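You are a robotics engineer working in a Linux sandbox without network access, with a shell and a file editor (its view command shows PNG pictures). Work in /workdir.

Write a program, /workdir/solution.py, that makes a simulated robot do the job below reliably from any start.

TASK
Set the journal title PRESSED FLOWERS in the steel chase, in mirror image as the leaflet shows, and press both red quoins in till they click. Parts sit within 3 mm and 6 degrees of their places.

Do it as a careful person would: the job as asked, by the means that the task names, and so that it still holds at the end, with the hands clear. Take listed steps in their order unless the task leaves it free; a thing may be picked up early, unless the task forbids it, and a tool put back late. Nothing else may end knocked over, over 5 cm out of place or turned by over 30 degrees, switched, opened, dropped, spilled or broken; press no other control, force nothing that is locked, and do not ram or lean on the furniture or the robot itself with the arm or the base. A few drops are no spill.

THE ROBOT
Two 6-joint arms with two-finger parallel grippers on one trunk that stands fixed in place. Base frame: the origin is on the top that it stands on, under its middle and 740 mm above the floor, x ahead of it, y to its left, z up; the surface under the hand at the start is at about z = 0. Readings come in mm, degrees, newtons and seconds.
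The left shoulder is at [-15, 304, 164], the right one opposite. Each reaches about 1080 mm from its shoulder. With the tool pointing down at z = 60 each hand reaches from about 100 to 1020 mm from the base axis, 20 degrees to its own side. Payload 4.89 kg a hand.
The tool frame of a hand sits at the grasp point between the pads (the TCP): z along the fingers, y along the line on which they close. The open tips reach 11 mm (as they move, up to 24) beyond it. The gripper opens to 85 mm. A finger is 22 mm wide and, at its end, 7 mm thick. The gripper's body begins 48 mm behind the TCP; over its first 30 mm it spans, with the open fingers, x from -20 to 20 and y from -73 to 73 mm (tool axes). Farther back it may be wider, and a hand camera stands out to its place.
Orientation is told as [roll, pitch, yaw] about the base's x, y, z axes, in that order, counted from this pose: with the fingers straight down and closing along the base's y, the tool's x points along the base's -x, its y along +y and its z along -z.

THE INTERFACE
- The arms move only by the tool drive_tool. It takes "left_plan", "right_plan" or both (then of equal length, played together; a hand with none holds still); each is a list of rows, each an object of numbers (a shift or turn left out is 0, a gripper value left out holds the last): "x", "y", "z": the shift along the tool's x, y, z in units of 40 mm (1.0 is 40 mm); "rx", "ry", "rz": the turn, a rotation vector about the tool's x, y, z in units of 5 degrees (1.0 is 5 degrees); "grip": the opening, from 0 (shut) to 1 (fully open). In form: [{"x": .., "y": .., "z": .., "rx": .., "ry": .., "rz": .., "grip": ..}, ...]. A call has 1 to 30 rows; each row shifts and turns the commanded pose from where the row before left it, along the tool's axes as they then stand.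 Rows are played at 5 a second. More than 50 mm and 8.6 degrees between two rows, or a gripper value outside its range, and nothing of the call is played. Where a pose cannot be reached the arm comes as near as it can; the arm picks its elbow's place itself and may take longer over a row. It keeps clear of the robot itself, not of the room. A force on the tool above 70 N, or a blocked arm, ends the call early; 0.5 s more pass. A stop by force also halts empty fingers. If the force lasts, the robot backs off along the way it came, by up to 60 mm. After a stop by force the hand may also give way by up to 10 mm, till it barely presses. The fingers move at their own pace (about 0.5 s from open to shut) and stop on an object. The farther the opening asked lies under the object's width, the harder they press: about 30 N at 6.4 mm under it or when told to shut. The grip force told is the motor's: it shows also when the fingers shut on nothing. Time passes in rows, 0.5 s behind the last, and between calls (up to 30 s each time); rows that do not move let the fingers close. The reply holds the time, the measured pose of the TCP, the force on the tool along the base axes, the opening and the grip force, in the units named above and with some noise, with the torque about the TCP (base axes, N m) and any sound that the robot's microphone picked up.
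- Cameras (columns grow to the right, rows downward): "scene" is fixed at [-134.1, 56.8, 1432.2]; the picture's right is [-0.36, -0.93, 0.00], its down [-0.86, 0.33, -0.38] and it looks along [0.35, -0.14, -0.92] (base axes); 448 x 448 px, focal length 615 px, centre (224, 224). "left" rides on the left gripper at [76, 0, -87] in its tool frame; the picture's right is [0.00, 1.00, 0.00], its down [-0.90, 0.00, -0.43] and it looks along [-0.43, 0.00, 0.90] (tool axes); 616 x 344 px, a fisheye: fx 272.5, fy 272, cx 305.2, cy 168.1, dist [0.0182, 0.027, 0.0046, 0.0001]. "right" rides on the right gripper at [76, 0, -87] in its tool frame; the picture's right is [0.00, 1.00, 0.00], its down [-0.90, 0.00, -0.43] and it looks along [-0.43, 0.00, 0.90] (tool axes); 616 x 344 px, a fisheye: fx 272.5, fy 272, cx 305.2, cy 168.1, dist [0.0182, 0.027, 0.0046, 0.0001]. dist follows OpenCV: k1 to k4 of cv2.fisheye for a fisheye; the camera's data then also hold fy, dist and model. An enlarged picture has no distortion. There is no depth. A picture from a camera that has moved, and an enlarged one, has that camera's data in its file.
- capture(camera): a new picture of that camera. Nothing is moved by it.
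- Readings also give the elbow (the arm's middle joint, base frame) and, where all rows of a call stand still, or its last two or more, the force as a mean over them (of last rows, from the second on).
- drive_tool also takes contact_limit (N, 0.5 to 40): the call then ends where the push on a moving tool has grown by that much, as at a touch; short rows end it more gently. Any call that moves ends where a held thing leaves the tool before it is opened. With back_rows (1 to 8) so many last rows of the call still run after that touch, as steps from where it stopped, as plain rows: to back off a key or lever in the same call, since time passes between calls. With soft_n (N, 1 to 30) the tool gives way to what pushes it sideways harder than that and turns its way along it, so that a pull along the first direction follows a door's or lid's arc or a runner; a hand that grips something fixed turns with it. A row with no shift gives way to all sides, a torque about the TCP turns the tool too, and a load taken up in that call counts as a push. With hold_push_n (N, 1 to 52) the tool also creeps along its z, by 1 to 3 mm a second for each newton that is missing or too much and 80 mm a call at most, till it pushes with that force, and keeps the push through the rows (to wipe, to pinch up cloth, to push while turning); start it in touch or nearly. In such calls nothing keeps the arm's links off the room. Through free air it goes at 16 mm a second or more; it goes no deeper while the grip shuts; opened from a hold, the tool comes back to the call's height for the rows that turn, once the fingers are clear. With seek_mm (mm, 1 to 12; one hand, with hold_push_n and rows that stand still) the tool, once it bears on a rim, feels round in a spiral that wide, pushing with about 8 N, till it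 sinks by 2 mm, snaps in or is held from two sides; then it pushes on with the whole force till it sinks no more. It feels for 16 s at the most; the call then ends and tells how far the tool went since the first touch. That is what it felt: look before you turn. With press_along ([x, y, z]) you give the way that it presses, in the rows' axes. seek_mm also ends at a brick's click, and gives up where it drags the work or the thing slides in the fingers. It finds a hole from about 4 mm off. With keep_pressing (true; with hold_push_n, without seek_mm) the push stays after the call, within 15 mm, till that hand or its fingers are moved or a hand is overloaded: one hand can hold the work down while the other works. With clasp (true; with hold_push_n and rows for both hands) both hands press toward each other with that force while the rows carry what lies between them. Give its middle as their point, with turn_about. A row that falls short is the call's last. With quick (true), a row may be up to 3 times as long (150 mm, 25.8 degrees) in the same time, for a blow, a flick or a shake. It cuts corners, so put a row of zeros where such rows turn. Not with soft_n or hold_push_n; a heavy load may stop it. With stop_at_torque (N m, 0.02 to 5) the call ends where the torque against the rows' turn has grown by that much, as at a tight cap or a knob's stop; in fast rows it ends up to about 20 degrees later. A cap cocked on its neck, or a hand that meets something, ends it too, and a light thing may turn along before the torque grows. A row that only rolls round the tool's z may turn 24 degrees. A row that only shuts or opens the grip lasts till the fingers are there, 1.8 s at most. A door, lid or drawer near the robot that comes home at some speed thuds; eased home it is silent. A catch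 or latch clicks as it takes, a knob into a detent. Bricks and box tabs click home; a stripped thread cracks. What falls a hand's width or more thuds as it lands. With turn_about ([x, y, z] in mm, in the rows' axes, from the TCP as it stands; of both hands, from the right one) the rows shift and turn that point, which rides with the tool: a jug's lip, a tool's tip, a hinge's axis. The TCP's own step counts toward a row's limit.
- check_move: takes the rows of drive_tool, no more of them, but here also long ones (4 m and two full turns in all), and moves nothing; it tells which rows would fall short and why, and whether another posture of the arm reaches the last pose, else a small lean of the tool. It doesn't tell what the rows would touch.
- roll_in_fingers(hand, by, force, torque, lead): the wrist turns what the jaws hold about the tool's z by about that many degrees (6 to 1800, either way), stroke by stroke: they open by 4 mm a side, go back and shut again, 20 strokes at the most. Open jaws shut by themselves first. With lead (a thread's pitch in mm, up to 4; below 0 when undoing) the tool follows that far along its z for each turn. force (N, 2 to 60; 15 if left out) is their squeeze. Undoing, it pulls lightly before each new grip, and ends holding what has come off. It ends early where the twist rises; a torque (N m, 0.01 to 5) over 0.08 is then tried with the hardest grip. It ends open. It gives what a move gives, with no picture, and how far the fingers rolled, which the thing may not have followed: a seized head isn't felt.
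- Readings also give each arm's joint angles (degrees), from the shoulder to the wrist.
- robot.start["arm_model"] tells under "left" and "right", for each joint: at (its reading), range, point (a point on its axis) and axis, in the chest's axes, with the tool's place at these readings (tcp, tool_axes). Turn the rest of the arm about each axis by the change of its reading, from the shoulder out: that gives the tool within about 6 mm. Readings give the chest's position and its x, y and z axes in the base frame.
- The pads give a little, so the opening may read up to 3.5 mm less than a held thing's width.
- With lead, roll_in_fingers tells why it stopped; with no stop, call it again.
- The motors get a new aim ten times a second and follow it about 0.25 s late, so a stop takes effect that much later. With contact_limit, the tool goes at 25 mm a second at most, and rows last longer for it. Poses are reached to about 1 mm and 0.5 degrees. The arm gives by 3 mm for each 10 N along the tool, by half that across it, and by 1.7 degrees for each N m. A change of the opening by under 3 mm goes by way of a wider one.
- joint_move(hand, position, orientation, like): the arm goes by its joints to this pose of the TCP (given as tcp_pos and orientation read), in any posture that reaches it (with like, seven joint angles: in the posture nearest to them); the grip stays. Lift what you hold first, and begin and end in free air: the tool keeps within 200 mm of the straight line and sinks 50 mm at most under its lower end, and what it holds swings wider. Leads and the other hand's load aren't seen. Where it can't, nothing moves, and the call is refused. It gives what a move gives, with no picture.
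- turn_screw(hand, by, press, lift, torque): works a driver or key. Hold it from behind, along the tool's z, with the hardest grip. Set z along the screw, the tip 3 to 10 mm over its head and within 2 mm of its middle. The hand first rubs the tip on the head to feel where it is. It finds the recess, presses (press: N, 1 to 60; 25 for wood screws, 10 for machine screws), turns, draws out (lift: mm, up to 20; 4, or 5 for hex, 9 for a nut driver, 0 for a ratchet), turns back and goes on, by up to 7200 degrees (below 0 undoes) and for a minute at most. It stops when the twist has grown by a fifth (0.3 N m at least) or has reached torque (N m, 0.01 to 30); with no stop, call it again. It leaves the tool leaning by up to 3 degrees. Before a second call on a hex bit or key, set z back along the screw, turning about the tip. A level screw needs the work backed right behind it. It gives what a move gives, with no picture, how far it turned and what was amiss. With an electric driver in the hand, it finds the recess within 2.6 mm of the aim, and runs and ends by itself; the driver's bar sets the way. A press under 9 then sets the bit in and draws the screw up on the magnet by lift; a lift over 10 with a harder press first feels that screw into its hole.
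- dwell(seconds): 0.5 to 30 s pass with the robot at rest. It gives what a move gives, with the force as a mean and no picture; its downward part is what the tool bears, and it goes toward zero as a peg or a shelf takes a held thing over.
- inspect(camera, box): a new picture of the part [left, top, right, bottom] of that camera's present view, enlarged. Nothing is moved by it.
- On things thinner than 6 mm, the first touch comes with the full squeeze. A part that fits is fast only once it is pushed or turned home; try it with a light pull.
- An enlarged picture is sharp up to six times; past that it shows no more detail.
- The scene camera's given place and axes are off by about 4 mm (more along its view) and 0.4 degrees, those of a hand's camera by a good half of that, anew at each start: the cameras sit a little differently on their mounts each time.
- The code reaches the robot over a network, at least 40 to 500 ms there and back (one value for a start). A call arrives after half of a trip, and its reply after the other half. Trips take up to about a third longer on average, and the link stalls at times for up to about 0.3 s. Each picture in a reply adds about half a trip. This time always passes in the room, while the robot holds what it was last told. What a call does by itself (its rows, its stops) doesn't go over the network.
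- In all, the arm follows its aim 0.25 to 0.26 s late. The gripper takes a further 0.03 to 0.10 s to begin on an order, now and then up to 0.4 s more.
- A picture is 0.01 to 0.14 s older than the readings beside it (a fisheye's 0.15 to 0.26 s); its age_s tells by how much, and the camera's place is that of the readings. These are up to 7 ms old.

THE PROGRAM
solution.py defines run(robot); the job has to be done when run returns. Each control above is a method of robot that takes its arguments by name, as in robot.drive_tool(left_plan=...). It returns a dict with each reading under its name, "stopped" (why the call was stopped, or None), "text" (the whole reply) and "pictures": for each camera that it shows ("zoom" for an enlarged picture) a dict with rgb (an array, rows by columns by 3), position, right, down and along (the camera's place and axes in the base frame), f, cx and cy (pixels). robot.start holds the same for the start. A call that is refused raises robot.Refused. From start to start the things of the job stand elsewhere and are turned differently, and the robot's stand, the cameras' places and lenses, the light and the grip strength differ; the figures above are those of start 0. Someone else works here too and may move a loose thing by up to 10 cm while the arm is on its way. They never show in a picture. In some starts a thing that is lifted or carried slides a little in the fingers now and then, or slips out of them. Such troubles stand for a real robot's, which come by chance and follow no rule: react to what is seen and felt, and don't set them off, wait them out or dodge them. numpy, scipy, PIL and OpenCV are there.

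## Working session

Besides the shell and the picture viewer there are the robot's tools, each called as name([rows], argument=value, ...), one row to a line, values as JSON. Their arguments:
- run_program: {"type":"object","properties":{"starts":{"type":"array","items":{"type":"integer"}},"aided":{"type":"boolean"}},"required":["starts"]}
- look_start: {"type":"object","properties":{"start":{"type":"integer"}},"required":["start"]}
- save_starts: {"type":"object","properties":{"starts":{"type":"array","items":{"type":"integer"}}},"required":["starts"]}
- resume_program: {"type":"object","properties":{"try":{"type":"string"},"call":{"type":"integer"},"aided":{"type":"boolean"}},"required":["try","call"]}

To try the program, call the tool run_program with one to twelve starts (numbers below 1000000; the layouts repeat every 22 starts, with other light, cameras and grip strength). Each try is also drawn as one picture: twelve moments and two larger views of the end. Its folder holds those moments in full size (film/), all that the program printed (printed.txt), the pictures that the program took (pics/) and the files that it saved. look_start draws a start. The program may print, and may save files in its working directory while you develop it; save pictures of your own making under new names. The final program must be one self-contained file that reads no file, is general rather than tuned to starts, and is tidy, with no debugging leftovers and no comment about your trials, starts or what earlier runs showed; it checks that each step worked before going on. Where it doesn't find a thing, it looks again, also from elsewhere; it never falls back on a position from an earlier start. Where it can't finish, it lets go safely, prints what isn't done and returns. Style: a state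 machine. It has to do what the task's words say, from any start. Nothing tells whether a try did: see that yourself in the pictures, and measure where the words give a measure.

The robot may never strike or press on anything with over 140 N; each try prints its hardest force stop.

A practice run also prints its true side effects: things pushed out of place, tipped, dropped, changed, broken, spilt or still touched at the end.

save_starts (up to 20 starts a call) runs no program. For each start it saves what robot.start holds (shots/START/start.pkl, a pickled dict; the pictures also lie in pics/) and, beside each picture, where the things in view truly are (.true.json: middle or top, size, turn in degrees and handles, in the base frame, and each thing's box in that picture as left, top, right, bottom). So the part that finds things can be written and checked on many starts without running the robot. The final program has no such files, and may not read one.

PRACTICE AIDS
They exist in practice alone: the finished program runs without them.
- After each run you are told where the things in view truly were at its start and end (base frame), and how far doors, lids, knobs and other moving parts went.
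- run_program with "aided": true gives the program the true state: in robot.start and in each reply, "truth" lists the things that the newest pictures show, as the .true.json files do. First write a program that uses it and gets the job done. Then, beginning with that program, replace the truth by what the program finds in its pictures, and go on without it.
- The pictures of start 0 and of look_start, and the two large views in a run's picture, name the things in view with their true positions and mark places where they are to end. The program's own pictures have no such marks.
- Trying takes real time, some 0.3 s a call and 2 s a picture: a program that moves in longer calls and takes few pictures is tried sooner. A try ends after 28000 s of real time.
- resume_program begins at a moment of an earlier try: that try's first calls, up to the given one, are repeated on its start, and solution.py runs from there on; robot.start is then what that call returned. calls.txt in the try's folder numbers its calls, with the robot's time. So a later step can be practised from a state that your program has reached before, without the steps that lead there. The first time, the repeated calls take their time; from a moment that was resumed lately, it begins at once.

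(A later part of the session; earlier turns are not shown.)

```bash
cd /workdir; cat src/00_head.py src/05_things.py; head -c 1500 src/10_glyphs.py; echo ...; cat src/20_motion.py
```

```text
"""Sets PRESSED FLOWERS in the steel chase, in mirror image, and locks both rows with the red quoins.

Units are mm, degrees and newtons, in the robot's base frame unless said otherwise.
"""
import collections
import contextlib
import copy
import functools
import itertools
import math

import cv2
import numpy as np
from scipy import ndimage
from scipy.spatial import ConvexHull
from scipy.spatial.transform import Rotation

# The robot.
X, Y, Z = np.eye(3)
TOOL_DOWN = np.diag([-1.0, 1.0, -1.0])
FULL_OPENING = 85.0
PAD_HALF_WIDTH = 11.0
CAMERA_AXES = np.array([[0.0, -0.902, -0.431], [1.0, 0.0, 0.0], [0.0, -0.431, 0.902]])   # in the tool frame
CAMERA_PLACE = np.array([76.0, 0.0, -87.5])
FISHEYE_FOCAL, FISHEYE_CENTRE, FISHEYE_SIZE = 275.0, np.array([305.0, 168.0]), np.array([616, 344])
MAST_POLE = (np.array([0.0, 0.0, 110.0]), np.array([-170.0, 0.0, 900.0]), 22.0)


# The job. A part's frame lies at its middle: x along the row, y up the letter, z out of its face.
# The chase's frame lies on the table: x toward the closed end of its two pockets.
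DEPTH = 24.0
WIDTHS = dict(P=17, R=18, E=16.5, S=16, D=19, F=15.5, L=15, O=19.5, W=24, B=17.5, T=18.5)
BLOCKS = {"thin block": 15.8, "block": 18.2, "wide block": 24}      # letters whose faces haven't been read
SIZES = {kind: np.array([width, DEPTH, 23.0]) for kind, width in (WIDTHS | BLOCKS).items()}
SIZES.update({"wide spacer": np.array([18.0, DEPTH, 20.0]), "narrow spacer": np.array([12.5, DEPTH, 20.0]),
              "quoin": np.array([13.8, DEPTH, 21.0])})
ROWS = ((25.0, [*"PRESSED", "wide spacer"]), (-25.0, [*"FLOWERS", "narrow spacer"]))
DECOYS = ("B", "T")
CHASE_SIZE = np.array([190.0, 112.0, 13.0])
BARS = (0.0, 46.7, -46.7)                         # the middles of the chase's long bars
POCKET_END, POCKET_FLOOR, TYPE_TOP = 76.0, 4.0, 27.0
QUOIN_TAPER, QUOIN_FOOT = 6.5, (3.7, 0, 0)        # how high its foot is bevelled, and by how much
EDGE_LOSS, EDGE_LOSS_HELD = 0.13, 0.33            # how far inside its size a part's silhouette shows
TRAY_FLOOR = 6.0
LEAFLET_WIDTH, LEAFLET_LENGTH, LEAFLET_SLOPE = 418.0, 302.0, 61.0

# Weights of log red, green and blue by which each thing stands out from what is round it by about 1.
TINTS = {"ink": (-0.9, 0, 0), "wide spacer": (-2.6, 1, 1.6), "narrow spacer": (0.7, 0.7, -1.4), "quoin": (1.2, -1.2, 0),
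         "crease": (0.7, 0.7, 0.7), "chase": (5, -10, 5), "leaflet": (1.5, 0, 0)} | dict.fromkeys(BLOCKS, (2, 0, -2))
# The same for the tops of the plain parts against wood and steel.
TOP_TINTS = {"quoin": (0.8, -1.2, 0.4), "narrow spacer": (-0.5, 1.6, -1.1), "wide spacer": (-2.6, 1, 1.6)}

# The faces of the type, seen from above, in tenths of a mm: the outline of the ink, then its holes.
GLYPHS = {
    "P": "-50,94 -63,82 -69,72 -72,61 -73,33 -71,20 -66,5 -56,-8 -39,-19 -20,-22 10,-22 12,-24 12,-86 8,-89 -15,-92 "
         "-16,-103 71,-104 71,-92 55,-89 52,-86 52,87 56,90 73,93 74,103 72,104 -10,104 -34,100 / -8,87 10,88 12,85 "
         "12,-4 10,-6 -5,-6 -20,0 -28,12 -32,26 -33,51 -29,70 -21,81",
    "R": "78,104 7,105 -9,104 -29,97 -38,91 -44,84 -50,72 -54,49 -53,29 -49,15 -45,6 -37,-4 -25,-12 -62,-86 -66,-89 "
         "-79,-93 -79,-104 -34,-104 -32,-103 9,-15 25,-16 26,-45 26,-87 8,-93 8,-103 77,-104 77,-93 63,-90 60,-87 "
         "60,85 62,89 79,93 / -2,86 14,88 25,88 26,86 26,6 24,1 6,1 -5,4 -13,11 -18,22 -21,44 -20,64 -15,78 -9,83",
    "E": "-60,104 -60,52 -59,51 -50,53 -47,83 -45,85 -27,87 14,87 15,85 15,13 14,11 -24,10 -26,13 -30,33 -39,33 "
         "-39,-29 -31,-30 -29,-28 -26,-10 -24,-7 13,-7 15,-9 15,-85 14,-87 2,-88 -52,-85 -55,-80 -60,-47 -69,-46 "
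         "-70,-54 -69,-102 -68,-104 -42,-104 70,-104 70,-93 55,-90 51,-87 51,86 56,90 70,92 71,103",
    "S": "-54,98 -55,96 -55,50 -43,50 -42,51 -37,74 -33,80 -19,86 -5,89 15,87 25,83 34,73 36,58 33,49 21,38 -39,13 "
         "-52,4 -59,-5 -66,-20 -69,-36 -67,-56 -60,-77 -55,-83 -43,-94 -31,-99 -16,-103 24,-104 45,-100 69,-93 "
         "68,-40 57,-40 50,-70 46,-75 35,-83 17,-88 -7,-88 -21,-83 -30,-76 -33,-71 -37,-54 -33,-40 -23,-30 -10,-23 "
         "17,-14 39,-4 50,5 57,12 64,24 68,46 67,63 6...
# --------------------------------------------------------------------------- geometry
# A tool pose is (x, y, z, roll, pitch, yaw); its yaw is not wrapped, so it also tells the wrist's turn.


def wrap(degrees):
    return (degrees + 180.0) % 360.0 - 180.0


def unit(v):
    return v / np.linalg.norm(v, axis=-1, keepdims=True)


def turn(axis, degrees):
    return Rotation.from_euler(axis, degrees, degrees=True).as_matrix()


def heading(v):
    return math.degrees(math.atan2(v[1], v[0]))


def axes_of(pose):
    return turn("xyz", np.asarray(pose, float)[..., 3:]) @ TOOL_DOWN


def shifted(pose, by):
    return np.r_[pose[:3] + by, pose[3:]]


def tip_reach(opening):
    """How far the finger tips stand beyond the TCP."""
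    return 24.3 - 57.2 + math.sqrt(57.2 ** 2 - (opening / 2 - 6.2) ** 2)


class Frame:
    """A rigid placement: axes in columns, and an origin."""

    def __init__(self, axes, origin):
        self.axes = np.asarray(axes, float)
        self.origin = np.asarray(origin, float)

    @classmethod
    def flat(cls, x, y, z, yaw):
        return cls(turn("z", yaw), (x, y, z))

    @classmethod
    def tool(cls, pose):
        return cls(axes_of(pose), pose[:3])

    @property
    def yaw(self):
        return heading(self.axes[:, 0])

    def __call__(self, points):
        return np.asarray(points, float) @ self.axes.T + self.origin

    def __matmul__(self, other):
        return Frame(self.axes @ other.axes, self(other.origin))

    def inverse(self):
        return Frame(self.axes.T, -self.origin @ self.axes)

    def nudged(self, step):
        """Shifted by step[:3] and turned about its origin by the rotation vector step[3:] (radians)."""
        return Frame(cv2.Rodrigues(np.array(step[3:], float))[0] @ self.axes, self.origin + step[:3])


class Box:
    """An obstacle, with the distance to keep from it."""

    def __init__(self, frame, size, margin):
        self.frame, self.half, self.margin = frame, np.asarray(size, float) / 2, margin

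    def distance(self, points):
        over = np.abs((points - self.frame.origin) @ self.frame.axes) - self.half
        return np.linalg.norm(np.maximum(over, 0), axis=-1) + np.minimum(over.max(-1), 0)


def capsule_distance(points, start, end, radius):
    """Points (poses, n, 3) against one capsule for each pose."""
    start, along = start[..., None, :], (end - start)[..., None, :]
    share = np.clip(((points - start) * along).sum(-1) / (along * along).sum(-1), 0, 1)
    return np.linalg.norm(points - start - share[..., None] * along, axis=-1) - radius


def hand_balls(opening):
    """The hand as balls (x, y, z, radius) in the tool frame."""
    tip, half = tip_reach(opening), opening / 2
    balls = [(0, 0, -70, 24), (0, 0, -105, 42), (0, 0, -140, 42), (83, 0, -98, 23), (55, 0, -115, 14),
             (-44, -10, -92, 20), (-44, 10, -92, 20)]
    for s in (-1, 1):
        for x in (-10.5, -5.5, 0, 5.5, 10.5):
            for y, back in ((0.5, 0.5), (6.5, 0.5), (0.5, 8), (9.5, 8), (0.5, 16), (13, 16), (13, 26)):
                balls.append((x, s * (half + y), tip - back, 0.5))
        for x in (-8, 8):
            balls += [(x, s * (half + 17), tip - 46, 13), (x, s * (half / 2 + 37), tip - 68, 13),
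                      (x, s * 60, -66, 14), (x, s * 35, -70, 14)]
    return np.array(balls, float)


def interpolate(path, step, swing):
    """Poses along a path of way points, at most step mm and swing degrees apart."""
    poses = [path[0]]
    for a, b in zip(path[:-1], path[1:]):
        count = math.ceil(max(np.linalg.norm(b[:3] - a[:3]) / step, np.linalg.norm(b[3:] - a[3:]) / swing, 1))
        poses += list(np.linspace(a, b, count + 1)[1:])
    return np.array(poses)


def rows_along(poses):
    """The rows of drive_tool that lead from the first pose through the others."""
    axes, rows = axes_of(poses), []
    for i in range(len(poses) - 1):
        shift = (poses[i + 1, :3] - poses[i, :3]) @ axes[i] / 40
        spin = Rotation.from_matrix(axes[i].T @ axes[i + 1]).as_rotvec(degrees=True) / 5
        rows.append(dict(zip(("x", "y", "z", "rx", "ry", "rz"), map(float, np.r_[shift, spin]))))
    return rows


# --------------------------------------------------------------------------- arms


class Arm:
    """One arm: its readings, its shape for collision tests and its moves."""

    def __init__(self, robot, name):
        self.robot, self.name = robot, name
        self.side = 1 if name == "left" else -1
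        self.base = np.add(robot.start["chest position"], robot.start["arm_model"][name]["point"][0])
        self.park = np.r_[self.base[:2] + (220, self.side * 290), 290, 0, 0, self.side * 90]
        self.mount = Frame(np.eye(3), np.zeros(3))      # the true camera in the frame of the given one
        self.table = None                               # the table's colour in this arm's camera
        self.other, self.clicked = None, False
        self.read(robot.start)
        self.stance = self.pose                         # where it waits while the other arm works

    def read(self, reply):
        self.pose = self.unwound(np.r_[reply[self.name + "_tcp_pos"], reply[self.name + "_orientation"]])
        self.opening = reply[self.name + "_opening"]
        self.loaded = self.opening > 5 and reply[self.name + "_grip_force"] > 5
        self.force = np.linalg.norm(reply[self.name + "_ft_force"])
        self.stopped = bool(reply.get("stopped"))
        self.clicked |= "snap" in reply.get("heard", "")

    def solve(self, poses):
        """For each pose: how far it is within the joints' ranges, the last joint's angle, the links as capsules."""
        poses = np.atleast_2d(poses)
        axes, up = axes_of(poses), np.array([0.0, 0.0, 1.0])
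        tool_x, tool_z = axes[:, :, 0], axes[:, :, 2]
        hub = poses[:, :3] - 242 * tool_z
        out = hub - self.base
        radius = np.hypot(out[:, 0], out[:, 1])
        bearing = np.arctan2(out[:, 1], out[:, 0]) + self.side * np.arcsin(np.minimum(134 / radius, 1))
        ahead = np.c_[np.cos(bearing), np.sin(bearing), 0 * bearing]
        aside = self.side * np.cross(ahead, up)
        link = unit(self.side * np.cross(aside, tool_z))
        wrist = hub - 100 * link
        far, high = ((wrist - self.base) * ahead).sum(1), wrist[:, 2] - self.base[2]
        span = np.hypot(far, high)
        bend = np.arccos(np.clip((span ** 2 - 425 ** 2 - 392 ** 2) / (2 * 425 * 392), -1, 1))
        lean = np.arctan2(far, high) - np.arctan2(392 * np.sin(bend), 425 + 392 * np.cos(bend))
        elbow = self.base + 425 * (np.sin(lean)[:, None] * ahead + np.cos(lean)[:, None] * up)
        rough = poses[:, 5] - np.degrees(bearing)
        exact = np.degrees(np.arctan2((np.cross(link, tool_x) * tool_z).sum(1), -(link * tool_x).sum(1)))
        twist = rough + wrap(exact - rough)
        slack = np.min([radius - 175, span - 150, 795 - span, far - 20, 164 - np.abs(twist),
                        np.degrees(lean) + 88, 50 - np.degrees(np.arcsin(np.abs((aside * tool_z).sum(1))))], axis=0)
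        foot = self.base * (1, 1, 0) + 0 * ahead
        links = [(foot, foot + 45 * up, 78), (foot + 60 * up, foot + 175 * up, 62),
                 (self.base + 38 * aside, self.base + 155 * aside, 62),
                 (self.base + 138 * aside, elbow + 138 * aside, 52), (elbow + 155 * aside, elbow + 10 * aside, 60),
                 (elbow + 7 * aside, wrist - 127 * aside, 42), (wrist - 145 * aside, wrist, 42),
                 (wrist, hub, 42), (hub - 20 * tool_z, hub + 100 * tool_z, 42)]
        return slack, twist, links

    def unwound(self, pose):
        """The same pose with the yaw that the last joint can take."""
        pose = np.array(pose, float)
        pose[5] -= 360 * round(self.solve(pose)[1][0] / 360)
        return pose

    def pose_for(self, tool):
        return self.unwound(np.r_[tool.origin, Rotation.from_matrix(tool.axes @ TOOL_DOWN).as_euler("xyz", degrees=True)])

    def capsules(self):
        """The waiting arm, with its hand."""
        tool = Frame.tool(self.stance)
        links = [(a[0], b[0], radius) for a, b, radius in self.solve(self.stance)[2]]
        return links + [(tool((0, 0, -40)), tool((0, 0, -100)), 80), (tool((0, 0, -110)), tool((83, 0, -98)), 30)]

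    def clearance(self, poses, obstacles, opening, load=None):
        """The least room to spare over these poses; below 0 where one is out of reach or too near something."""
        poses = np.atleast_2d(poses)
        slack, _, links = self.solve(poses)
        room = slack.min()
        if room < 0:
            return room
        balls = hand_balls(opening)
        if load is not None:
            balls = np.vstack([balls, np.c_[load, np.zeros(len(load))]])
        hand = np.einsum("nij,kj->nki", axes_of(poses), balls[:, :3]) + poses[:, None, :3]
        counts = (4, 10, 4, 10, 5, 3, 4)
        limbs = np.concatenate([np.linspace(a, b, n, axis=1) for (a, b, _), n in zip(links[2:], counts)], axis=1)
        girth = np.repeat([radius for _, _, radius in links[2:]], counts)
        points, radii = np.concatenate([limbs, hand], axis=1), np.r_[girth, balls[:, 3]]
        for first, own in ((sum(counts[:4]), links[:3]), (sum(counts[:6]), [links[3], links[5]])):
            for link in own:
                room = min(room, (capsule_distance(points[:, first:], *link) - radii[first:]).min() - 15)
        for link in self.other.capsules() + [MAST_POLE]:
            room = min(room, (capsule_distance(points, *link) - radii).min() - 30)
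        for box in obstacles:
            if room < 0:
                break
            low = points[..., 2] - radii < box.frame.origin[2] + np.abs(box.frame.axes[2]) @ box.half + 30
            if low.any():
                gaps = box.distance(points[low]) - np.broadcast_to(radii, low.shape)[low]
                room = min(room, gaps.min() - box.margin)
        return room

    def arc(self, a, b):
        """Way points from a to b that swing round the arm's base."""
        ends = [p[:2] - self.base[:2] for p in (a, b)]
        radii = np.linspace(*np.linalg.norm(ends, axis=1), 7)
        angles = np.radians(np.linspace(*map(heading, ends), 7))
        path = np.linspace(a, b, 7)
        path[:, :2] = self.base[:2] + radii[:, None] * np.c_[np.cos(angles), np.sin(angles)]
        return list(path)

    def routes(self, start, goal, obstacles, opening, load=None):
        """Clear paths from start to goal, the plainest first."""
        floor = min(0, self.clearance(start, obstacles, opening, load) - 0.5)
        if self.clearance(goal, obstacles, opening, load) < floor:
            return

        def leg(a, b):
            for path in ([a, b], self.arc(a, b)):
                if self.clearance(interpolate(path, 15, 8), obstacles, opening, load) >= floor:
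                    return path[1:]
            return None

        height, middle = max(start[2], goal[2]), (start[5] + goal[5]) / 2
        options = [[], [np.r_[start[:2], height, start[3:]], np.r_[goal[:2], height, goal[3:]]]]
        hubs = [np.array(xy) * (1, self.side) for xy in ((300, 0), (330, 180), (250, -150), (400, 350), (350, -330))]
        hubs.sort(key=lambda xy: np.linalg.norm(xy - start[:2]) + np.linalg.norm(xy - goal[:2]))
        for lift in (0, 60, 150):
            above = [np.r_[p[:2], height + lift, p[3:]] for p in (start, goal)]
            for xy in hubs:
                at = np.r_[xy, height + lift]
                for via in ([np.r_[at, 0, 0, middle]], [np.r_[at, start[3:]], np.r_[at, goal[3:]]]):
                    options += [via, [above[0]] + via + [above[1]]] if lift else [via]
        for via in options:
            path = [start]
            for stop in via + [goal]:
                more = leg(path[-1], stop) if np.abs(stop - path[-1]).max() > 1e-6 else []
                if more is None:
                    break
                path += more
            else:
                yield path

    def allows(self, path):
        """Whether the robot's own test lets the arm follow the path."""
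        poses = interpolate(path, 150, 40)[:31]
        return "fall short" not in self.robot.check_move(**{self.name + "_plan": rows_along(poses)})["text"]

    def drive(self, rows, **options):
        """Plays the rows; tells whether the tool was stopped, or has met something at their very end."""
        limit = self.force + options.get("contact_limit", np.inf) + 1.5
        for first in range(0, len(rows), 30):
            self.read(self.robot.drive_tool(**{self.name + "_plan": rows[first:first + 30]}, **options))
            self.stopped |= self.force > limit
            if self.stopped:
                break
        return self.stopped

    def follow(self, path, step=45.0, opening=None, **options):
        """Goes from where the tool stands through the way points, and comes to rest."""
        rows = rows_along(interpolate([self.pose] + list(path), step, 8.0)) + [{}]
        if opening is not None:
            rows[0]["grip"] = opening / FULL_OPENING
        return self.drive(rows, **options)

    def settle(self, pose, within):
        """Corrects what the last move has left over; tells whether the tool is then near that pose."""
        for _ in range(3):
            if np.linalg.norm(self.pose[:3] - pose[:3]) < within and np.abs(self.pose[3:] - pose[3:]).max() < within:
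                return True
            if self.follow([pose], contact_limit=6):
                return False
        return np.abs(self.pose - pose).max() < within + 1.5

    def grip(self, opening):
        self.drive([{"grip": opening / FULL_OPENING}, {}])

    def look(self, point, radius):
        """An enlarged picture of what lies within radius of a point."""
        ray = (Frame.tool(self.pose) @ Frame(CAMERA_AXES, CAMERA_PLACE)).inverse()(point)
        pixel = FISHEYE_CENTRE + FISHEYE_FOCAL * math.atan2(np.hypot(*ray[:2]), ray[2]) * unit(ray[:2] + 1e-9)
        half = FISHEYE_FOCAL * math.atan2(radius, np.linalg.norm(ray))
        pixel = np.clip(pixel, (half + 1, 12), FISHEYE_SIZE - (half + 2, 12))
        box = np.round(np.r_[pixel - (half, 10), pixel + (half, 10)]).astype(int).tolist()
        return View(self.robot.inspect(camera=self.name, box=box)["pictures"]["zoom"], self)
```

```bash
cd /workdir; cat src/30_vision.py
```

```text
# --------------------------------------------------------------------------- pictures


class View:
    """An enlarged picture of a hand's camera, and how that hand stood."""

    def __init__(self, picture, arm):
        self.arm, self.tool = arm, Frame.tool(arm.pose)
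        given = Frame(np.c_[picture["right"], picture["down"], picture["along"]], picture["position"])
        self.lens = self.tool.inverse() @ given
        self.focal, self.centre = picture["f"], np.array([picture["cx"], picture["cy"]])
        self.logs = np.log(cv2.GaussianBlur(picture["rgb"].astype(np.float32), (0, 0), 0.7) + 4)
        self.free = np.ones(self.logs.shape[:2], np.uint8)
        balls = hand_balls(arm.opening)
        for side in (-1, 1):
            finger = balls[(side * balls[:, 1] > 0) & (balls[:, 2] > -40)]
            ends = [finger[:, :3] + finger[:, 3:] * way for way in np.vstack([np.eye(3), -np.eye(3)])]
            self.free = self.without(self.tool(np.vstack(ends))).free

    @property
    def camera(self):
        return self.tool @ self.arm.mount @ self.lens

    def without(self, *bodies):
        """The same picture, less what these convex bodies, each given by its corners, cover in it."""
        view = copy.copy(self)
        view.free = self.free.copy()
        for corners in bodies:
            cv2.fillConvexPoly(view.free, cv2.convexHull(self.project(corners).astype(np.int32)), 0)
        return view

    def project(self, points):
        local = self.camera.inverse()(points)
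        return self.centre + self.focal * local[..., :2] / np.maximum(local[..., 2:], 1)

    def scale(self, point):
        """Pixels to the mm at this point."""
        return self.focal / max(self.camera.inverse()(point)[2], 1)

    def at_height(self, points, z):
        """Where the rays to these points cross a level plane."""
        rays = points - self.camera.origin
        return self.camera.origin + rays * (z - self.camera.origin[2]) / rays[..., 2:]

    def read(self, pixels):
        """The logs of the colours at a grid of pixels, and whether each is seen."""
        pixels = pixels.astype(np.float32)
        return (cv2.remap(self.logs, pixels, None, cv2.INTER_LINEAR, borderMode=cv2.BORDER_REPLICATE),
                cv2.remap(self.free, pixels, None, cv2.INTER_NEAREST) > 0)

    def sees(self, points):
        return self.read(self.project(points)[None])[1].all()

    def flattened(self, plane, half, step=1.0):
        """The picture on a grid round the plane's origin; columns go with its x, rows with its y."""
        x, y = np.meshgrid(*(step * np.arange(-round(h / step), round(h / step) + 1) for h in half))
        return self.read(self.project(plane(np.dstack([x, y, 0 * x]))))


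def box_corners(size):
    return np.array(list(itertools.product(*[(-s / 2, s / 2) for s in size])))


def body(kind):
    """The corners of a part or the leaflet in its own frame."""
    if kind == "leaflet":
        return (box_corners((LEAFLET_LENGTH, LEAFLET_WIDTH, 1)) + (LEAFLET_LENGTH / 2, 0, 0)) @ turn("y", LEAFLET_SLOPE)
    corners = box_corners(SIZES[kind])
    if kind == "quoin":
        foot = corners[corners[:, 2] < 0]
        return np.vstack([corners[corners[:, 2] > 0], foot + (0, 0, QUOIN_TAPER),
                          foot - np.sign(foot) * QUOIN_FOOT])
    return corners


@functools.lru_cache(maxsize=None)
def marks(kind):
    """The outlines on top of a letter or the chase, each with the tint inside it."""
    if kind == "chase":
        long, wide, top = CHASE_SIZE / (2, 2, 1)
        loops = [("chase", rectangle(-long, long, -wide, wide))]
        loops += [("quoin", [(-81, y), (-90, y + 6), (-90, y - 6)]) for y, _ in ROWS]
        return [(np.array(TINTS[tint]), np.c_[loop, np.full(len(loop), top)]) for tint, loop in loops]
    loops = [np.array([p.split(",") for p in text.split()], float) / 10 for text in GLYPHS[kind].split("/")]
    return [(np.array(TINTS["ink"]) * (-1 if i else 1), np.c_[loop, np.full(len(loop), SIZES[kind][2] / 2)])
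            for i, loop in enumerate(loops)]


@functools.lru_cache(maxsize=None)
def faces(kind):
    """The outward normal of each face of a part, and which corners it has."""
    planes = np.unique(ConvexHull(body(kind)).equations.round(6), axis=0)
    return [(plane[:3], np.abs(body(kind) @ plane[:3] + plane[3]) < 0.01) for plane in planes]


def creases(kind, frame, view):
    """The edges between the faces that a picture shows: their two ends, and the middle of the lighter face."""
    corners, eye = body(kind), unit(frame.inverse()(view.camera.origin))

    def lightness(face):
        return view.read(view.project(frame((corners[face] + corners[face].mean(0)) / 2))[None])[0].mean()

    shown = sorted((face for normal, face in faces(kind) if normal @ eye > 0.2), key=lightness)
    return [np.vstack([corners[dark & light], corners[light].mean(0)])
            for dark, light in itertools.combinations(shown, 2) if (dark & light).sum() == 2]


def outlines(kind, frame, view):
    """The loops by which a thing is measured, each with the tint inside it and how many of its sides count."""
    if kind in GLYPHS or kind == "chase":
        return [(tint, loop, len(loop)) for tint, loop in marks(kind)]
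    corners = body(kind)
    hull = cv2.convexHull(view.project(frame(corners)).astype(np.float32), returnPoints=False)[:, 0]
    inner = creases(kind, frame, view) if kind in SIZES else []
    return [(TINTS[kind], corners[hull], len(hull))] + [(TINTS["crease"], loop, 1) for loop in inner]


class Trace:
    """The edges of a thing as one picture shows them, sought within reach (mm) of where it is thought to be."""

    def __init__(self, kind, frame, view, reach, held=False):
        self.view, self.scale = view, view.scale(frame.origin)
        self.spacing, bodily = 0.7 if kind in SIZES else 2.5, kind in SIZES and kind not in GLYPHS
        self.tolerance = math.hypot(0.55 if bodily else 0.25, 0.7 / self.scale)
        points, across, tints = [], [], []
        for tint, loop, count in outlines(kind, frame, view):
            corners = view.project(frame(loop))
            sides = np.roll(corners, -1, 0) - corners
            lengths = np.linalg.norm(np.roll(loop, -1, 0) - loop, axis=1)
            at = np.arange(self.spacing / 2, lengths[:count].sum(), self.spacing)
            side = np.searchsorted(np.cumsum(lengths), at)
            share = 1 - (np.cumsum(lengths)[side] - at) / lengths[side]
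            inward = np.sign(cv2.contourArea(corners.astype(np.float32), oriented=True)) * np.array([-1, 1])
            points.append(loop[side] + share[:, None] * (np.roll(loop, -1, 0) - loop)[side])
            across.append(unit(sides[side] + 1e-9)[:, ::-1] * inward)
            tints.append(np.tile(tint, (len(at), 1)))
        silhouette = len(points[0]) if bodily else 0
        points, across, tints = np.vstack(points), np.vstack(across), np.vstack(tints)

        blur = max(0.15 * self.scale, 0.8 if kind in GLYPHS else 1.2)
        span = max(reach * self.scale, 1.5)
        offsets = blur / 2 * np.arange(-math.ceil(2 * span / blur) - 5, math.ceil(2 * span / blur) + 6)
        pixels = view.project(frame(points))
        colours, seen = 0, np.ones(len(points), bool)
        if kind == "chase":     # where a side shows, its upper and lower edge can't be told apart
            inside = ((view.project(frame(points * (1, 1, 0))) - pixels) * across).sum(1) > -0.3 * self.scale
            seen = inside | (np.abs(points[:, :2]) < CHASE_SIZE[:2] / 2 - 1).all(1)
        for aside in (-0.35, 0, 0.35):
            start = pixels + aside * self.spacing * self.scale * across[:, ::-1] * (1, -1)
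            logs, free = view.read(start[:, None] + offsets[:, None] * across[:, None])
            colours, seen = colours + np.exp(logs), seen & (held | free.all(1))
        # The plain colours tell best where a blurred edge lies; their logs tell it from a shadow.
        plain, logs = (6 * (ndimage.gaussian_filter1d(values, 2, axis=1, order=1) * tints[:, None]).sum(2)
                       for values in (colours / colours.mean(1, keepdims=True), np.log(colours)))
        rises = np.minimum(plain, 1.6 * logs)
        peak = (rises * (np.abs(offsets) <= span) * np.exp(-0.5 * (offsets / span) ** 2)).argmax(1)
        rows, peak = np.arange(len(peak)), np.clip(peak, 1, len(offsets) - 2)
        before, rise, after = rises[rows, peak - 1], rises[rows, peak], rises[rows, peak + 1]
        offset = offsets[peak] + blur / 2 * np.clip((after - before) / (4 * rise - 2 * (after + before) + 1e-9), -1, 1)
        offset[:silhouette] -= self.scale * (EDGE_LOSS_HELD if held else EDGE_LOSS)
        found = seen & (rise > 0.18)
        self.sought = seen.sum()
        self.points, self.across = points[found], across[found]
        self.pixels = (pixels + offset[:, None] * across)[found]

    def misses(self, frame):
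        return ((self.view.project(frame(self.points)) - self.pixels) * self.across).sum(1) / self.scale

    def support(self, frame):
        """The share of the sought outline that the picture bears out."""
        return np.exp(-(self.misses(frame) / self.tolerance) ** 2).sum() / max(self.sought, 1)


# How far a thing may be off, as shifts (mm) and turns (radians), if it lies flat and if it leans on something.
LEVEL, LEANING = (20, 20, 0, 0, 0, 1), (10, 10, 3, 0.5, 0.5, 0.5)


def adjust(misses, doubts, reach, start=None):
    """The step that makes the misses least, with the doubts as its expected size; it keeps to 0 where they are 0."""
    spread = np.diag(np.asarray(doubts, float))[np.flatnonzero(doubts)]
    steps = np.zeros(len(spread)) if start is None else start @ np.linalg.pinv(spread)
    for _ in range(3):
        now = misses(steps @ spread)
        slopes = np.array([misses((steps + d) @ spread) - now for d in 1e-4 * np.eye(len(steps))]).T / 1e-4
        weighted = slopes.T / (1 + (3 * now / reach) ** 2)
        steps -= np.linalg.solve(weighted @ slopes + np.eye(len(steps)), weighted @ now + steps)
    return steps @ spread


def fit(kind, frame, views, reaches=(2.5, 1.2, 0.7), doubts=LEVEL, hand=None):
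    """The thing's frame that agrees best with the pictures, and the share of its outline that they bear out.

    For a thing that is held, hand is the tool's frame, and the doubts are along its axes.
    """
    axes = np.kron(np.eye(2), hand.axes if hand else np.eye(3))
    for reach in reaches:
        traces = [Trace(kind, frame, view, reach, held=bool(hand)) for view in views]
        step = adjust(lambda step: np.concatenate([t.misses(frame.nudged(axes @ step)) for t in traces]), doubts, reach)
        frame = frame.nudged(axes @ step)
    return frame, sum(t.support(frame) * t.sought for t in traces) / max(sum(t.sought for t in traces), 40)


def stamp(areas, yaw, half, step=1.0):
    """A filter that gives the weighted sum of the means over these areas (weight, loops), turned by yaw."""
    size, total = 2 * round(half / step) + 1, 0
    for weight, loops in areas:
        fine = np.zeros((4 * size, 4 * size), np.uint8)
        turned = [np.asarray(loop, float)[:, :2] @ turn("z", yaw)[:2, :2].T for loop in loops]
        cv2.fillPoly(fine, [np.round(16 * (4 * loop / step + 2 * size - 0.5)).astype(np.int32) for loop in turned],
                     255, shift=4)
        coarse = cv2.resize(fine, (size, size), interpolation=cv2.INTER_AREA).astype(np.float32)
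        total = total + weight * coarse / coarse.sum()
    return total.astype(np.float32)


def rectangle(x0, x1, y0, y1):
    return [(x0, y0), (x1, y0), (x1, y1), (x0, y1)]


# --------------------------------------------------------------------------- the chase and the leaflet


def table_colour(views):
    """The logs of the green table's colour, as this camera gives them."""
    logs = np.vstack([view.logs[::4, ::4][view.free[::4, ::4] > 0] for view in views])
    grey = logs @ TINTS["chase"]
    return np.median(logs[(grey < np.percentile(grey, 45)) & (grey > np.percentile(grey, 10))], axis=0)


def mosaic(views, centre, half, step):
    """The mean of the pictures on a level plane, less the table's colour."""
    total, count = 0, 0
    for view in views:
        logs, seen = view.flattened(Frame.flat(*centre, 0), half, step)
        total, count = total + (logs - view.arm.table) * seen[..., None], count + seen
    return total / np.maximum(count, 1)[..., None]


def best_place(layers, centre, yaws, half, step):
    """The level frame where the stamps of the layers (picture, areas) respond most."""
    best = (-np.inf, None)
    for yaw in yaws:
        response = sum(cv2.filter2D(picture.astype(np.float32), -1, stamp(areas, yaw, half, step),
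                                    borderType=cv2.BORDER_CONSTANT) for picture, areas in layers)
        _, top, _, at = cv2.minMaxLoc(response)
        if top > best[0]:
            best = (top, Frame.flat(*(centre[:2] + step * (np.array(at) - np.array(response.shape[::-1]) // 2)), 0, yaw))
    return best[1]


def find_chase(views):
    centre, (long, wide) = np.array([280.0, 0.0, CHASE_SIZE[2]]), CHASE_SIZE[:2] / 2
    picture = mosaic(views, centre, (260, 360), 3)
    plate = rectangle(-long, long, -wide, wide)
    rim = [rectangle(-long - 12, long + 12, -wide - 12, wide + 12), plate]
    redness = np.clip(picture @ TINTS["quoin"], 0, 0.6)
    layers = [(np.clip(picture @ TINTS["chase"], 0, 1), [(1, [plate]), (-1, rim)]),
              (redness, [(1, [rectangle(-90, -64, y - 6, y + 6) for y, _ in ROWS]), (-1, [plate])])]
    return fit("chase", best_place(layers, centre, range(0, 360, 4), 126, 3), views, (8, 4, 3))


def find_leaflet(views):
    centre, wide = np.array([470.0, 0.0, 0.0]), LEAFLET_WIDTH / 2
    picture = mosaic(views, centre, (120, 520), 3)
    paper = np.clip(np.minimum(picture @ TINTS["leaflet"] * 2, picture @ TINTS["chase"] * 2), 0, 1)
    areas = [(1, [rectangle(3, 24, -wide, wide)]), (-0.8, [rectangle(-20, -3, -wide, wide)]),
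             (-0.2, [rectangle(3, 24, wide + 15, wide + 45), rectangle(3, 24, -wide - 45, -wide - 15)])]
    frame = best_place([(paper, areas)], centre, np.arange(-20, 20.1, 1), 260, 3)
    return fit("leaflet", frame, views, (10, 5, 3))


def calibrate(arm, chase, views):
    """Finds how the arm's camera really sits, from pictures of the chase from several sides; gives the chase too."""
    doubts, step = np.r_[LEVEL, (1.5,) * 3, (0.003,) * 3], np.zeros(12)

    def placed(step):
        arm.mount = Frame(np.eye(3), CAMERA_PLACE).nudged(step[6:]) @ Frame(np.eye(3), -CAMERA_PLACE)
        return chase.nudged(step[:6])

    def misses(step):
        frame = placed(step)
        return np.concatenate([trace.misses(frame) for trace in traces])

    for reach in (8, 5, 2.5, 1.2, 0.8):
        traces = [Trace("chase", placed(step), view, reach) for view in views]
        step = adjust(misses, doubts, reach, step)
    return fit("chase", placed(step), views[-3:], (1.2,))
```

```bash
cd /workdir; cat src/35_parts.py
```

```text
# --------------------------------------------------------------------------- the parts


class Part:
    """A letter, spacer or quoin as last seen."""

    def __init__(self, kind, frame, support=1.0, scale=0.0):
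        self.kind, self.frame, self.support = kind, frame, support
        self.close = scale > 3.2        # seen from near enough to be grasped
        self.sides_seen = None          # from how many sides it was examined, if it was

    @property
    def corners(self):
        return self.frame(body(self.kind))

    @property
    def upright(self):
        return self.frame.axes[2, 2] > 0.99

    @property
    def askew(self):
        return np.abs(self.frame.axes[2]).max() < 0.99

    @property
    def up(self):
        """The way in the part that points up."""
        return self.frame.axes[2] if self.askew else np.round(self.frame.axes[2])

    @property
    def sides(self):
        """The four level ways in the part that are nearest to the normals of its faces."""
        normals = sorted(np.vstack([np.eye(3), -np.eye(3)]), key=lambda normal: abs(normal @ self.up))
        return [unit(normal - (normal @ self.up) * self.up) for normal in normals[:4]]

    @property
    def unread(self):
        return self.kind in BLOCKS

    @property
    def vague(self):
        """Whether it is unknown how wide it will be between the fingers."""
        return self.askew or self.unread

    @property
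    def trust(self):
        return self.support + 0.5 * (not self.unread) + 0.3 * self.close

    def box(self, margin):
        return Box(self.frame, SIZES[self.kind], margin)

    def distance(self, point):
        return np.linalg.norm(self.frame.origin[:2] - point[:2])

    def fills(self, slot):
        return self.distance(slot.frame.origin) < 2.6 and abs(wrap(self.frame.yaw - slot.frame.yaw)) < 4


def resting(kind, frame, view, floor):
    """The frame, moved along the camera's ray till the part stands on the floor at this height."""
    return Frame(frame.axes, view.at_height(frame.origin, floor - (body(kind) @ frame.axes[2]).min()))


def fit_resting(kind, frame, views, floors):
    """Fits a part that stands on one of these floors, where the first picture shows this frame."""
    fits = [fit(kind, resting(kind, frame, views[0], floor), views) for floor in floors]
    return Part(kind, *max(fits, key=lambda found: found[1]), views[0].scale(frame.origin))


def refit(part, views, floors):
    """The part measured anew, if it still lies as it did; a fallen letter is measured as a plain block."""
    kind = part.kind
    if kind in GLYPHS and not part.upright:
        kind = min(BLOCKS, key=lambda block: abs(BLOCKS[block] - WIDTHS[part.kind]))
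    found = fit_resting(kind, part.frame, views, floors)
    found.kind = part.kind
    return found if found.support > 0.6 else None


@functools.lru_cache(maxsize=None)
def letter_stamps():
    """For each letter and each 10 degrees, a filter that gives how much lighter the wood is than the ink."""
    stamps = []
    for letter in GLYPHS:
        ink, half = [loop for _, loop in marks(letter)], SIZES[letter][0] / 2 - 0.5
        areas = [(1, [rectangle(-half, half, -11.5, 11.5)] + ink), (-1, ink)]
        stamps.append([stamp(areas, yaw, 17).ravel() for yaw in range(0, 360, 10)])
    return np.array(stamps)


def likely_letters(view, face):
    """The letters, with their frames, that may be printed near the origin of this plane."""
    logs, _ = view.flattened(face, (25, 25))
    windows = np.lib.stride_tricks.sliding_window_view(logs[..., 0], (35, 35)).reshape(17 * 17, -1)
    contrast = letter_stamps() @ np.ascontiguousarray(windows.T)
    found = []
    for letter, table in zip(GLYPHS, contrast):
        best = table.max(1).argmax()
        for near in (best, best + 18):
            yaws = np.arange(near - 1, near + 2) % 36
            yaw, row, column = np.unravel_index(table[yaws].argmax(), (3, 17, 17))
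            place = Frame.flat(column - 8, row - 8, -SIZES[letter][2] / 2, 10 * yaws[yaw])
            found.append((table[yaws].max(), letter, face @ place))
    found.sort(key=lambda entry: -entry[0])
    return [(letter, frame) for value, letter, frame in found[:5] if value > max(0.3, 0.8 * found[0][0])]


def likeness(part, view):
    """The correlation between the picture and the letter's face with a little of its dark surround."""
    size, ink = SIZES[part.kind], [loop for _, loop in marks(part.kind)]
    logs, _ = view.flattened(part.frame @ Frame.flat(0, 0, size[2] / 2, 0), (13, 13), 0.5)
    face = stamp([(1, [rectangle(-size[0] / 2, size[0] / 2, -DEPTH / 2, DEPTH / 2)] + ink)], 0, 13, 0.5)
    return np.corrcoef(np.exp(logs[..., 0]).ravel(), cv2.GaussianBlur(face, (0, 0), 1).ravel())[0, 1]


def read_letter(view, point, floors):
    likely = likely_letters(view, Frame.flat(*point, 0))
    parts = [fit_resting(letter, frame, [view], floors) for letter, frame in likely]
    for part in parts:
        part.support = (part.support + likeness(part, view)) / 2
    return max((part for part in parts if part.support > 0.6), key=lambda part: part.support, default=None)


def read_side(block, view):
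    """The letter on an upright face of a block that has fallen over, if the picture shows one."""
    parts = []
    for axis in np.vstack([np.eye(3), -np.eye(3)]):
        out, middle = block.frame.axes @ axis, block.frame(axis * SIZES[block.kind] / 2)
        if abs(out[2]) < 0.5 and out @ unit(view.camera.origin - middle) > 0.25:
            for letter, frame in likely_letters(view, Frame(np.c_[np.cross(Z, out), Z, out], middle)):
                square = np.round(block.frame.axes.T @ frame.axes)
                if np.abs(square).sum() == 3:
                    floor = block.corners[:, 2].min()
                    parts.append(fit_resting(letter, Frame(block.frame.axes @ square, frame.origin), [view], [floor]))
    return max((part for part in parts if part.support > 0.7), key=lambda part: part.support + likeness(part, view),
               default=None)


def find_in_hand(kind, frame, view):
    """A held part, which may have slid or swung in the fingers since it had this frame."""
    doubts, found = (3, 1, 3, 0, 0.2, 0.02), []
    for along, down in ((0, 0), (0, 4), (0, -4), (4, 0), (-4, 0), (0, 8)):
        start = Frame(frame.axes, frame.origin + view.tool.axes @ (along, 0, down))
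        found.append(Part(kind, *fit(kind, start, [view], (3, 2, 1.2, 0.7), doubts, view.tool)))
        if found[-1].support > 0.8:
            break
    return max(found, key=lambda part: part.support)


def top_colour(part, view):
    """How clearly the picture has the colour of a spacer or quoin where its top should be; 0.25 is enough."""
    size = SIZES[part.kind]
    logs, _ = view.flattened(part.frame @ Frame.flat(0, 0, size[2] / 2 + 1, 0), size[:2] / 2 - 3)
    return np.percentile((logs - view.arm.table) @ TOP_TINTS[part.kind], 25)


def find_in_slot(slot, before, view):
    """The part that stands in this slot, behind the one before, or a little short of it; or None."""
    if slot.kind == "quoin":
        return slot if top_colour(slot, view) > 0.25 else None
    views = [view if slot.kind in GLYPHS else view.without(before.corners)]
    fits = [fit(slot.kind, slot.frame @ Frame.flat(-short, 0, 0, 0), views) for short in (0, 3, 6)]
    part = Part(slot.kind, *max(fits, key=lambda found: found[1]), view.scale(slot.frame.origin))
    return part if part.support + (0 if slot.kind in GLYPHS else top_colour(part, view) / 2) > 0.65 else None


def is_set(slot, view):
    """Whether a picture of the whole chase shows the right part in this slot."""
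    if slot.kind in TOP_TINTS:
        return top_colour(slot, view) > 0.25
    part = find_in_slot(slot, None, view)
    return part is not None and part.fills(slot)


def covering(kind, view, plane, votes, turns, floor, count):
    """Of the frames with these axes on this floor, the few whose silhouettes on a plane gather the most votes."""
    corners = body(kind) @ turns.transpose(0, 2, 1)
    origins = view.at_height(plane.origin[None], floor - corners[..., 2:].min(1))
    silhouettes = plane.inverse()(view.at_height(origins[:, None] + corners, plane.origin[2]))[..., :2]
    stamps = np.zeros((len(turns), 61, 61), np.float32)
    for canvas, silhouette in zip(stamps, silhouettes):
        cv2.fillConvexPoly(canvas, cv2.convexHull(np.round(16 * (silhouette + 30)).astype(np.int32)), 1, shift=4)
    windows = np.lib.stride_tricks.sliding_window_view(votes, (61, 61)).reshape(17 * 17, -1)
    sums = stamps.reshape(len(turns), -1) @ windows.T
    rows, columns = np.divmod(sums.argmax(1), 17)
    return [Frame(turns[i], origins[i] + (columns[i] - 8, rows[i] - 8, 0)) for i in np.argsort(-sums.max(1))[:count]]


def match_blob(kinds, views, plane, votes, floors):
    """The part, standing, lying or leaning, whose silhouette covers the votes round the plane's origin; or None."""
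    view, scale = views[0], views[0].scale(plane.origin)
    yaws, rests = turn("z", np.arange(0, 180, 10)[:, None]), [np.eye(3), turn("y", 90), turn("x", 90)]
    if "quoin" in kinds and scale > 3:
        rests += [turn("y", -90), turn("x", -90), turn("x", 180)]
    flat = max((fit_resting(kind, frame, views, floors) for kind in kinds for rest in rests
                for frame in covering(kind, view, plane, votes, yaws @ rest, floors[0], 2)),
               key=lambda part: part.support + 0.05 * part.upright)
    if flat.support < (0.65 if len(views) > 1 else 0.4):
        turns = Rotation.random(2000, 0).as_matrix()
        parts = [Part(kind, *fit(kind, frame, views, (4, 2.5, 1.2, 0.7), LEANING), scale) for kind in kinds
                 for floor in floors for frame in covering(kind, view, plane, votes, turns, floor, 8 // len(kinds))]
        for part in sorted(parts, key=lambda part: -part.support):
            if part.support > max(0.5, flat.support + 0.15) and part.corners[:, 2].min() > floors[0] - 3:
                return part
    return flat if flat.support > (0.3 if flat.unread else 0.4) else None


def colour_masks(logs, table):
    """Where a picture has the colour of each kind of part. Yellow pales where it is very bright."""
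    glaring, logs = logs[..., 0] > math.log(235), logs - table
    red, yellow = logs[..., 0] - logs[..., 1], logs[..., 1] - logs[..., 2]
    return {("quoin",): (red > 0.5) & (yellow < 0.25),
            ("narrow spacer",): (yellow > 0.4 - 0.2 * glaring) & (yellow > 1.35 * red),
            ("wide spacer",): (logs @ TINTS["wide spacer"] > 0.5) & (yellow < -0.15),
            tuple(BLOCKS): (red > 0.12) & (red < 0.6) & (yellow > 0.1) & (yellow < 0.6)}


def disc(diameter):
    return cv2.getStructuringElement(cv2.MORPH_ELLIPSE, (diameter, diameter))


def find_parts(views, floors_at, height, set_parts):
    """The parts with tops at about this height that the first picture shows whole; the others help to measure them.

    floors_at tells at what heights a part may stand at a point.
    """
    view = views[0]
    plane = Frame.flat(*view.at_height(view.camera((0, 0, 100)), height), 0)
    half = round(min(480 / view.scale(plane.origin), 300))
    logs, seen = view.flattened(plane, (half, half))
    masks, logs, parts = colour_masks(cv2.GaussianBlur(logs, (0, 0), 0.7), view.arm.table), logs - view.arm.table, []

    def point_at(row, column):
        return plane((column - half, row - half, 0))

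    def take(part):
        if part and view.sees(part.corners) and all(other.distance(part.frame.origin) > 9 for other in parts):
            parts.append(part)

    ink = cv2.morphologyEx(logs[..., 0].astype(np.float32), cv2.MORPH_BLACKHAT, disc(7))
    warm = cv2.dilate(((logs[..., 0] - logs[..., 2] > 0.1) & (logs[..., 0] > -0.3)).astype(np.uint8), disc(5))
    inky = cv2.GaussianBlur(np.clip(ink - 0.15, 0, 0.6) * warm * seen, (0, 0), 5)
    for point in itertools.starmap(point_at, np.argwhere((inky == ndimage.maximum_filter(inky, 11)) & (inky > 0.06))):
        if floors_at(point) and all(part.distance(point) > 9 for part in parts):
            take(read_letter(view, point, floors_at(point)))
    for kinds, mask in masks.items():
        wooden = "block" in kinds
        alike = [part for part in set_parts if wooden or part.kind in kinds] + parts * (wooden or "narrow spacer" in kinds)
        rest = [each.without(*(part.corners for part in alike)) for each in views]
        free = cv2.erode(rest[0].flattened(plane, (half, half))[1].astype(np.uint8), disc(3))
        mask = cv2.morphologyEx(mask.astype(np.uint8), cv2.MORPH_CLOSE, disc(7 if wooden else 3)) & free
        votes = np.pad(np.where(mask, 1 + 0.35 * logs.max(2), -1.0 * free).astype(np.float32), 38)
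        blobs = cv2.connectedComponentsWithStats(cv2.morphologyEx(mask, cv2.MORPH_OPEN, disc(11 if wooden else 7)))
        for area, (column, row) in zip(blobs[2][1:, cv2.CC_STAT_AREA], blobs[3][1:].round().astype(int)):
            point = point_at(row, column)
            if 150 < area < 1500 and floors_at(point):
                window = votes[row:row + 77, column:column + 77]
                take(match_blob(kinds, rest, Frame.flat(*point, 0), window, floors_at(point)))
    return parts
```

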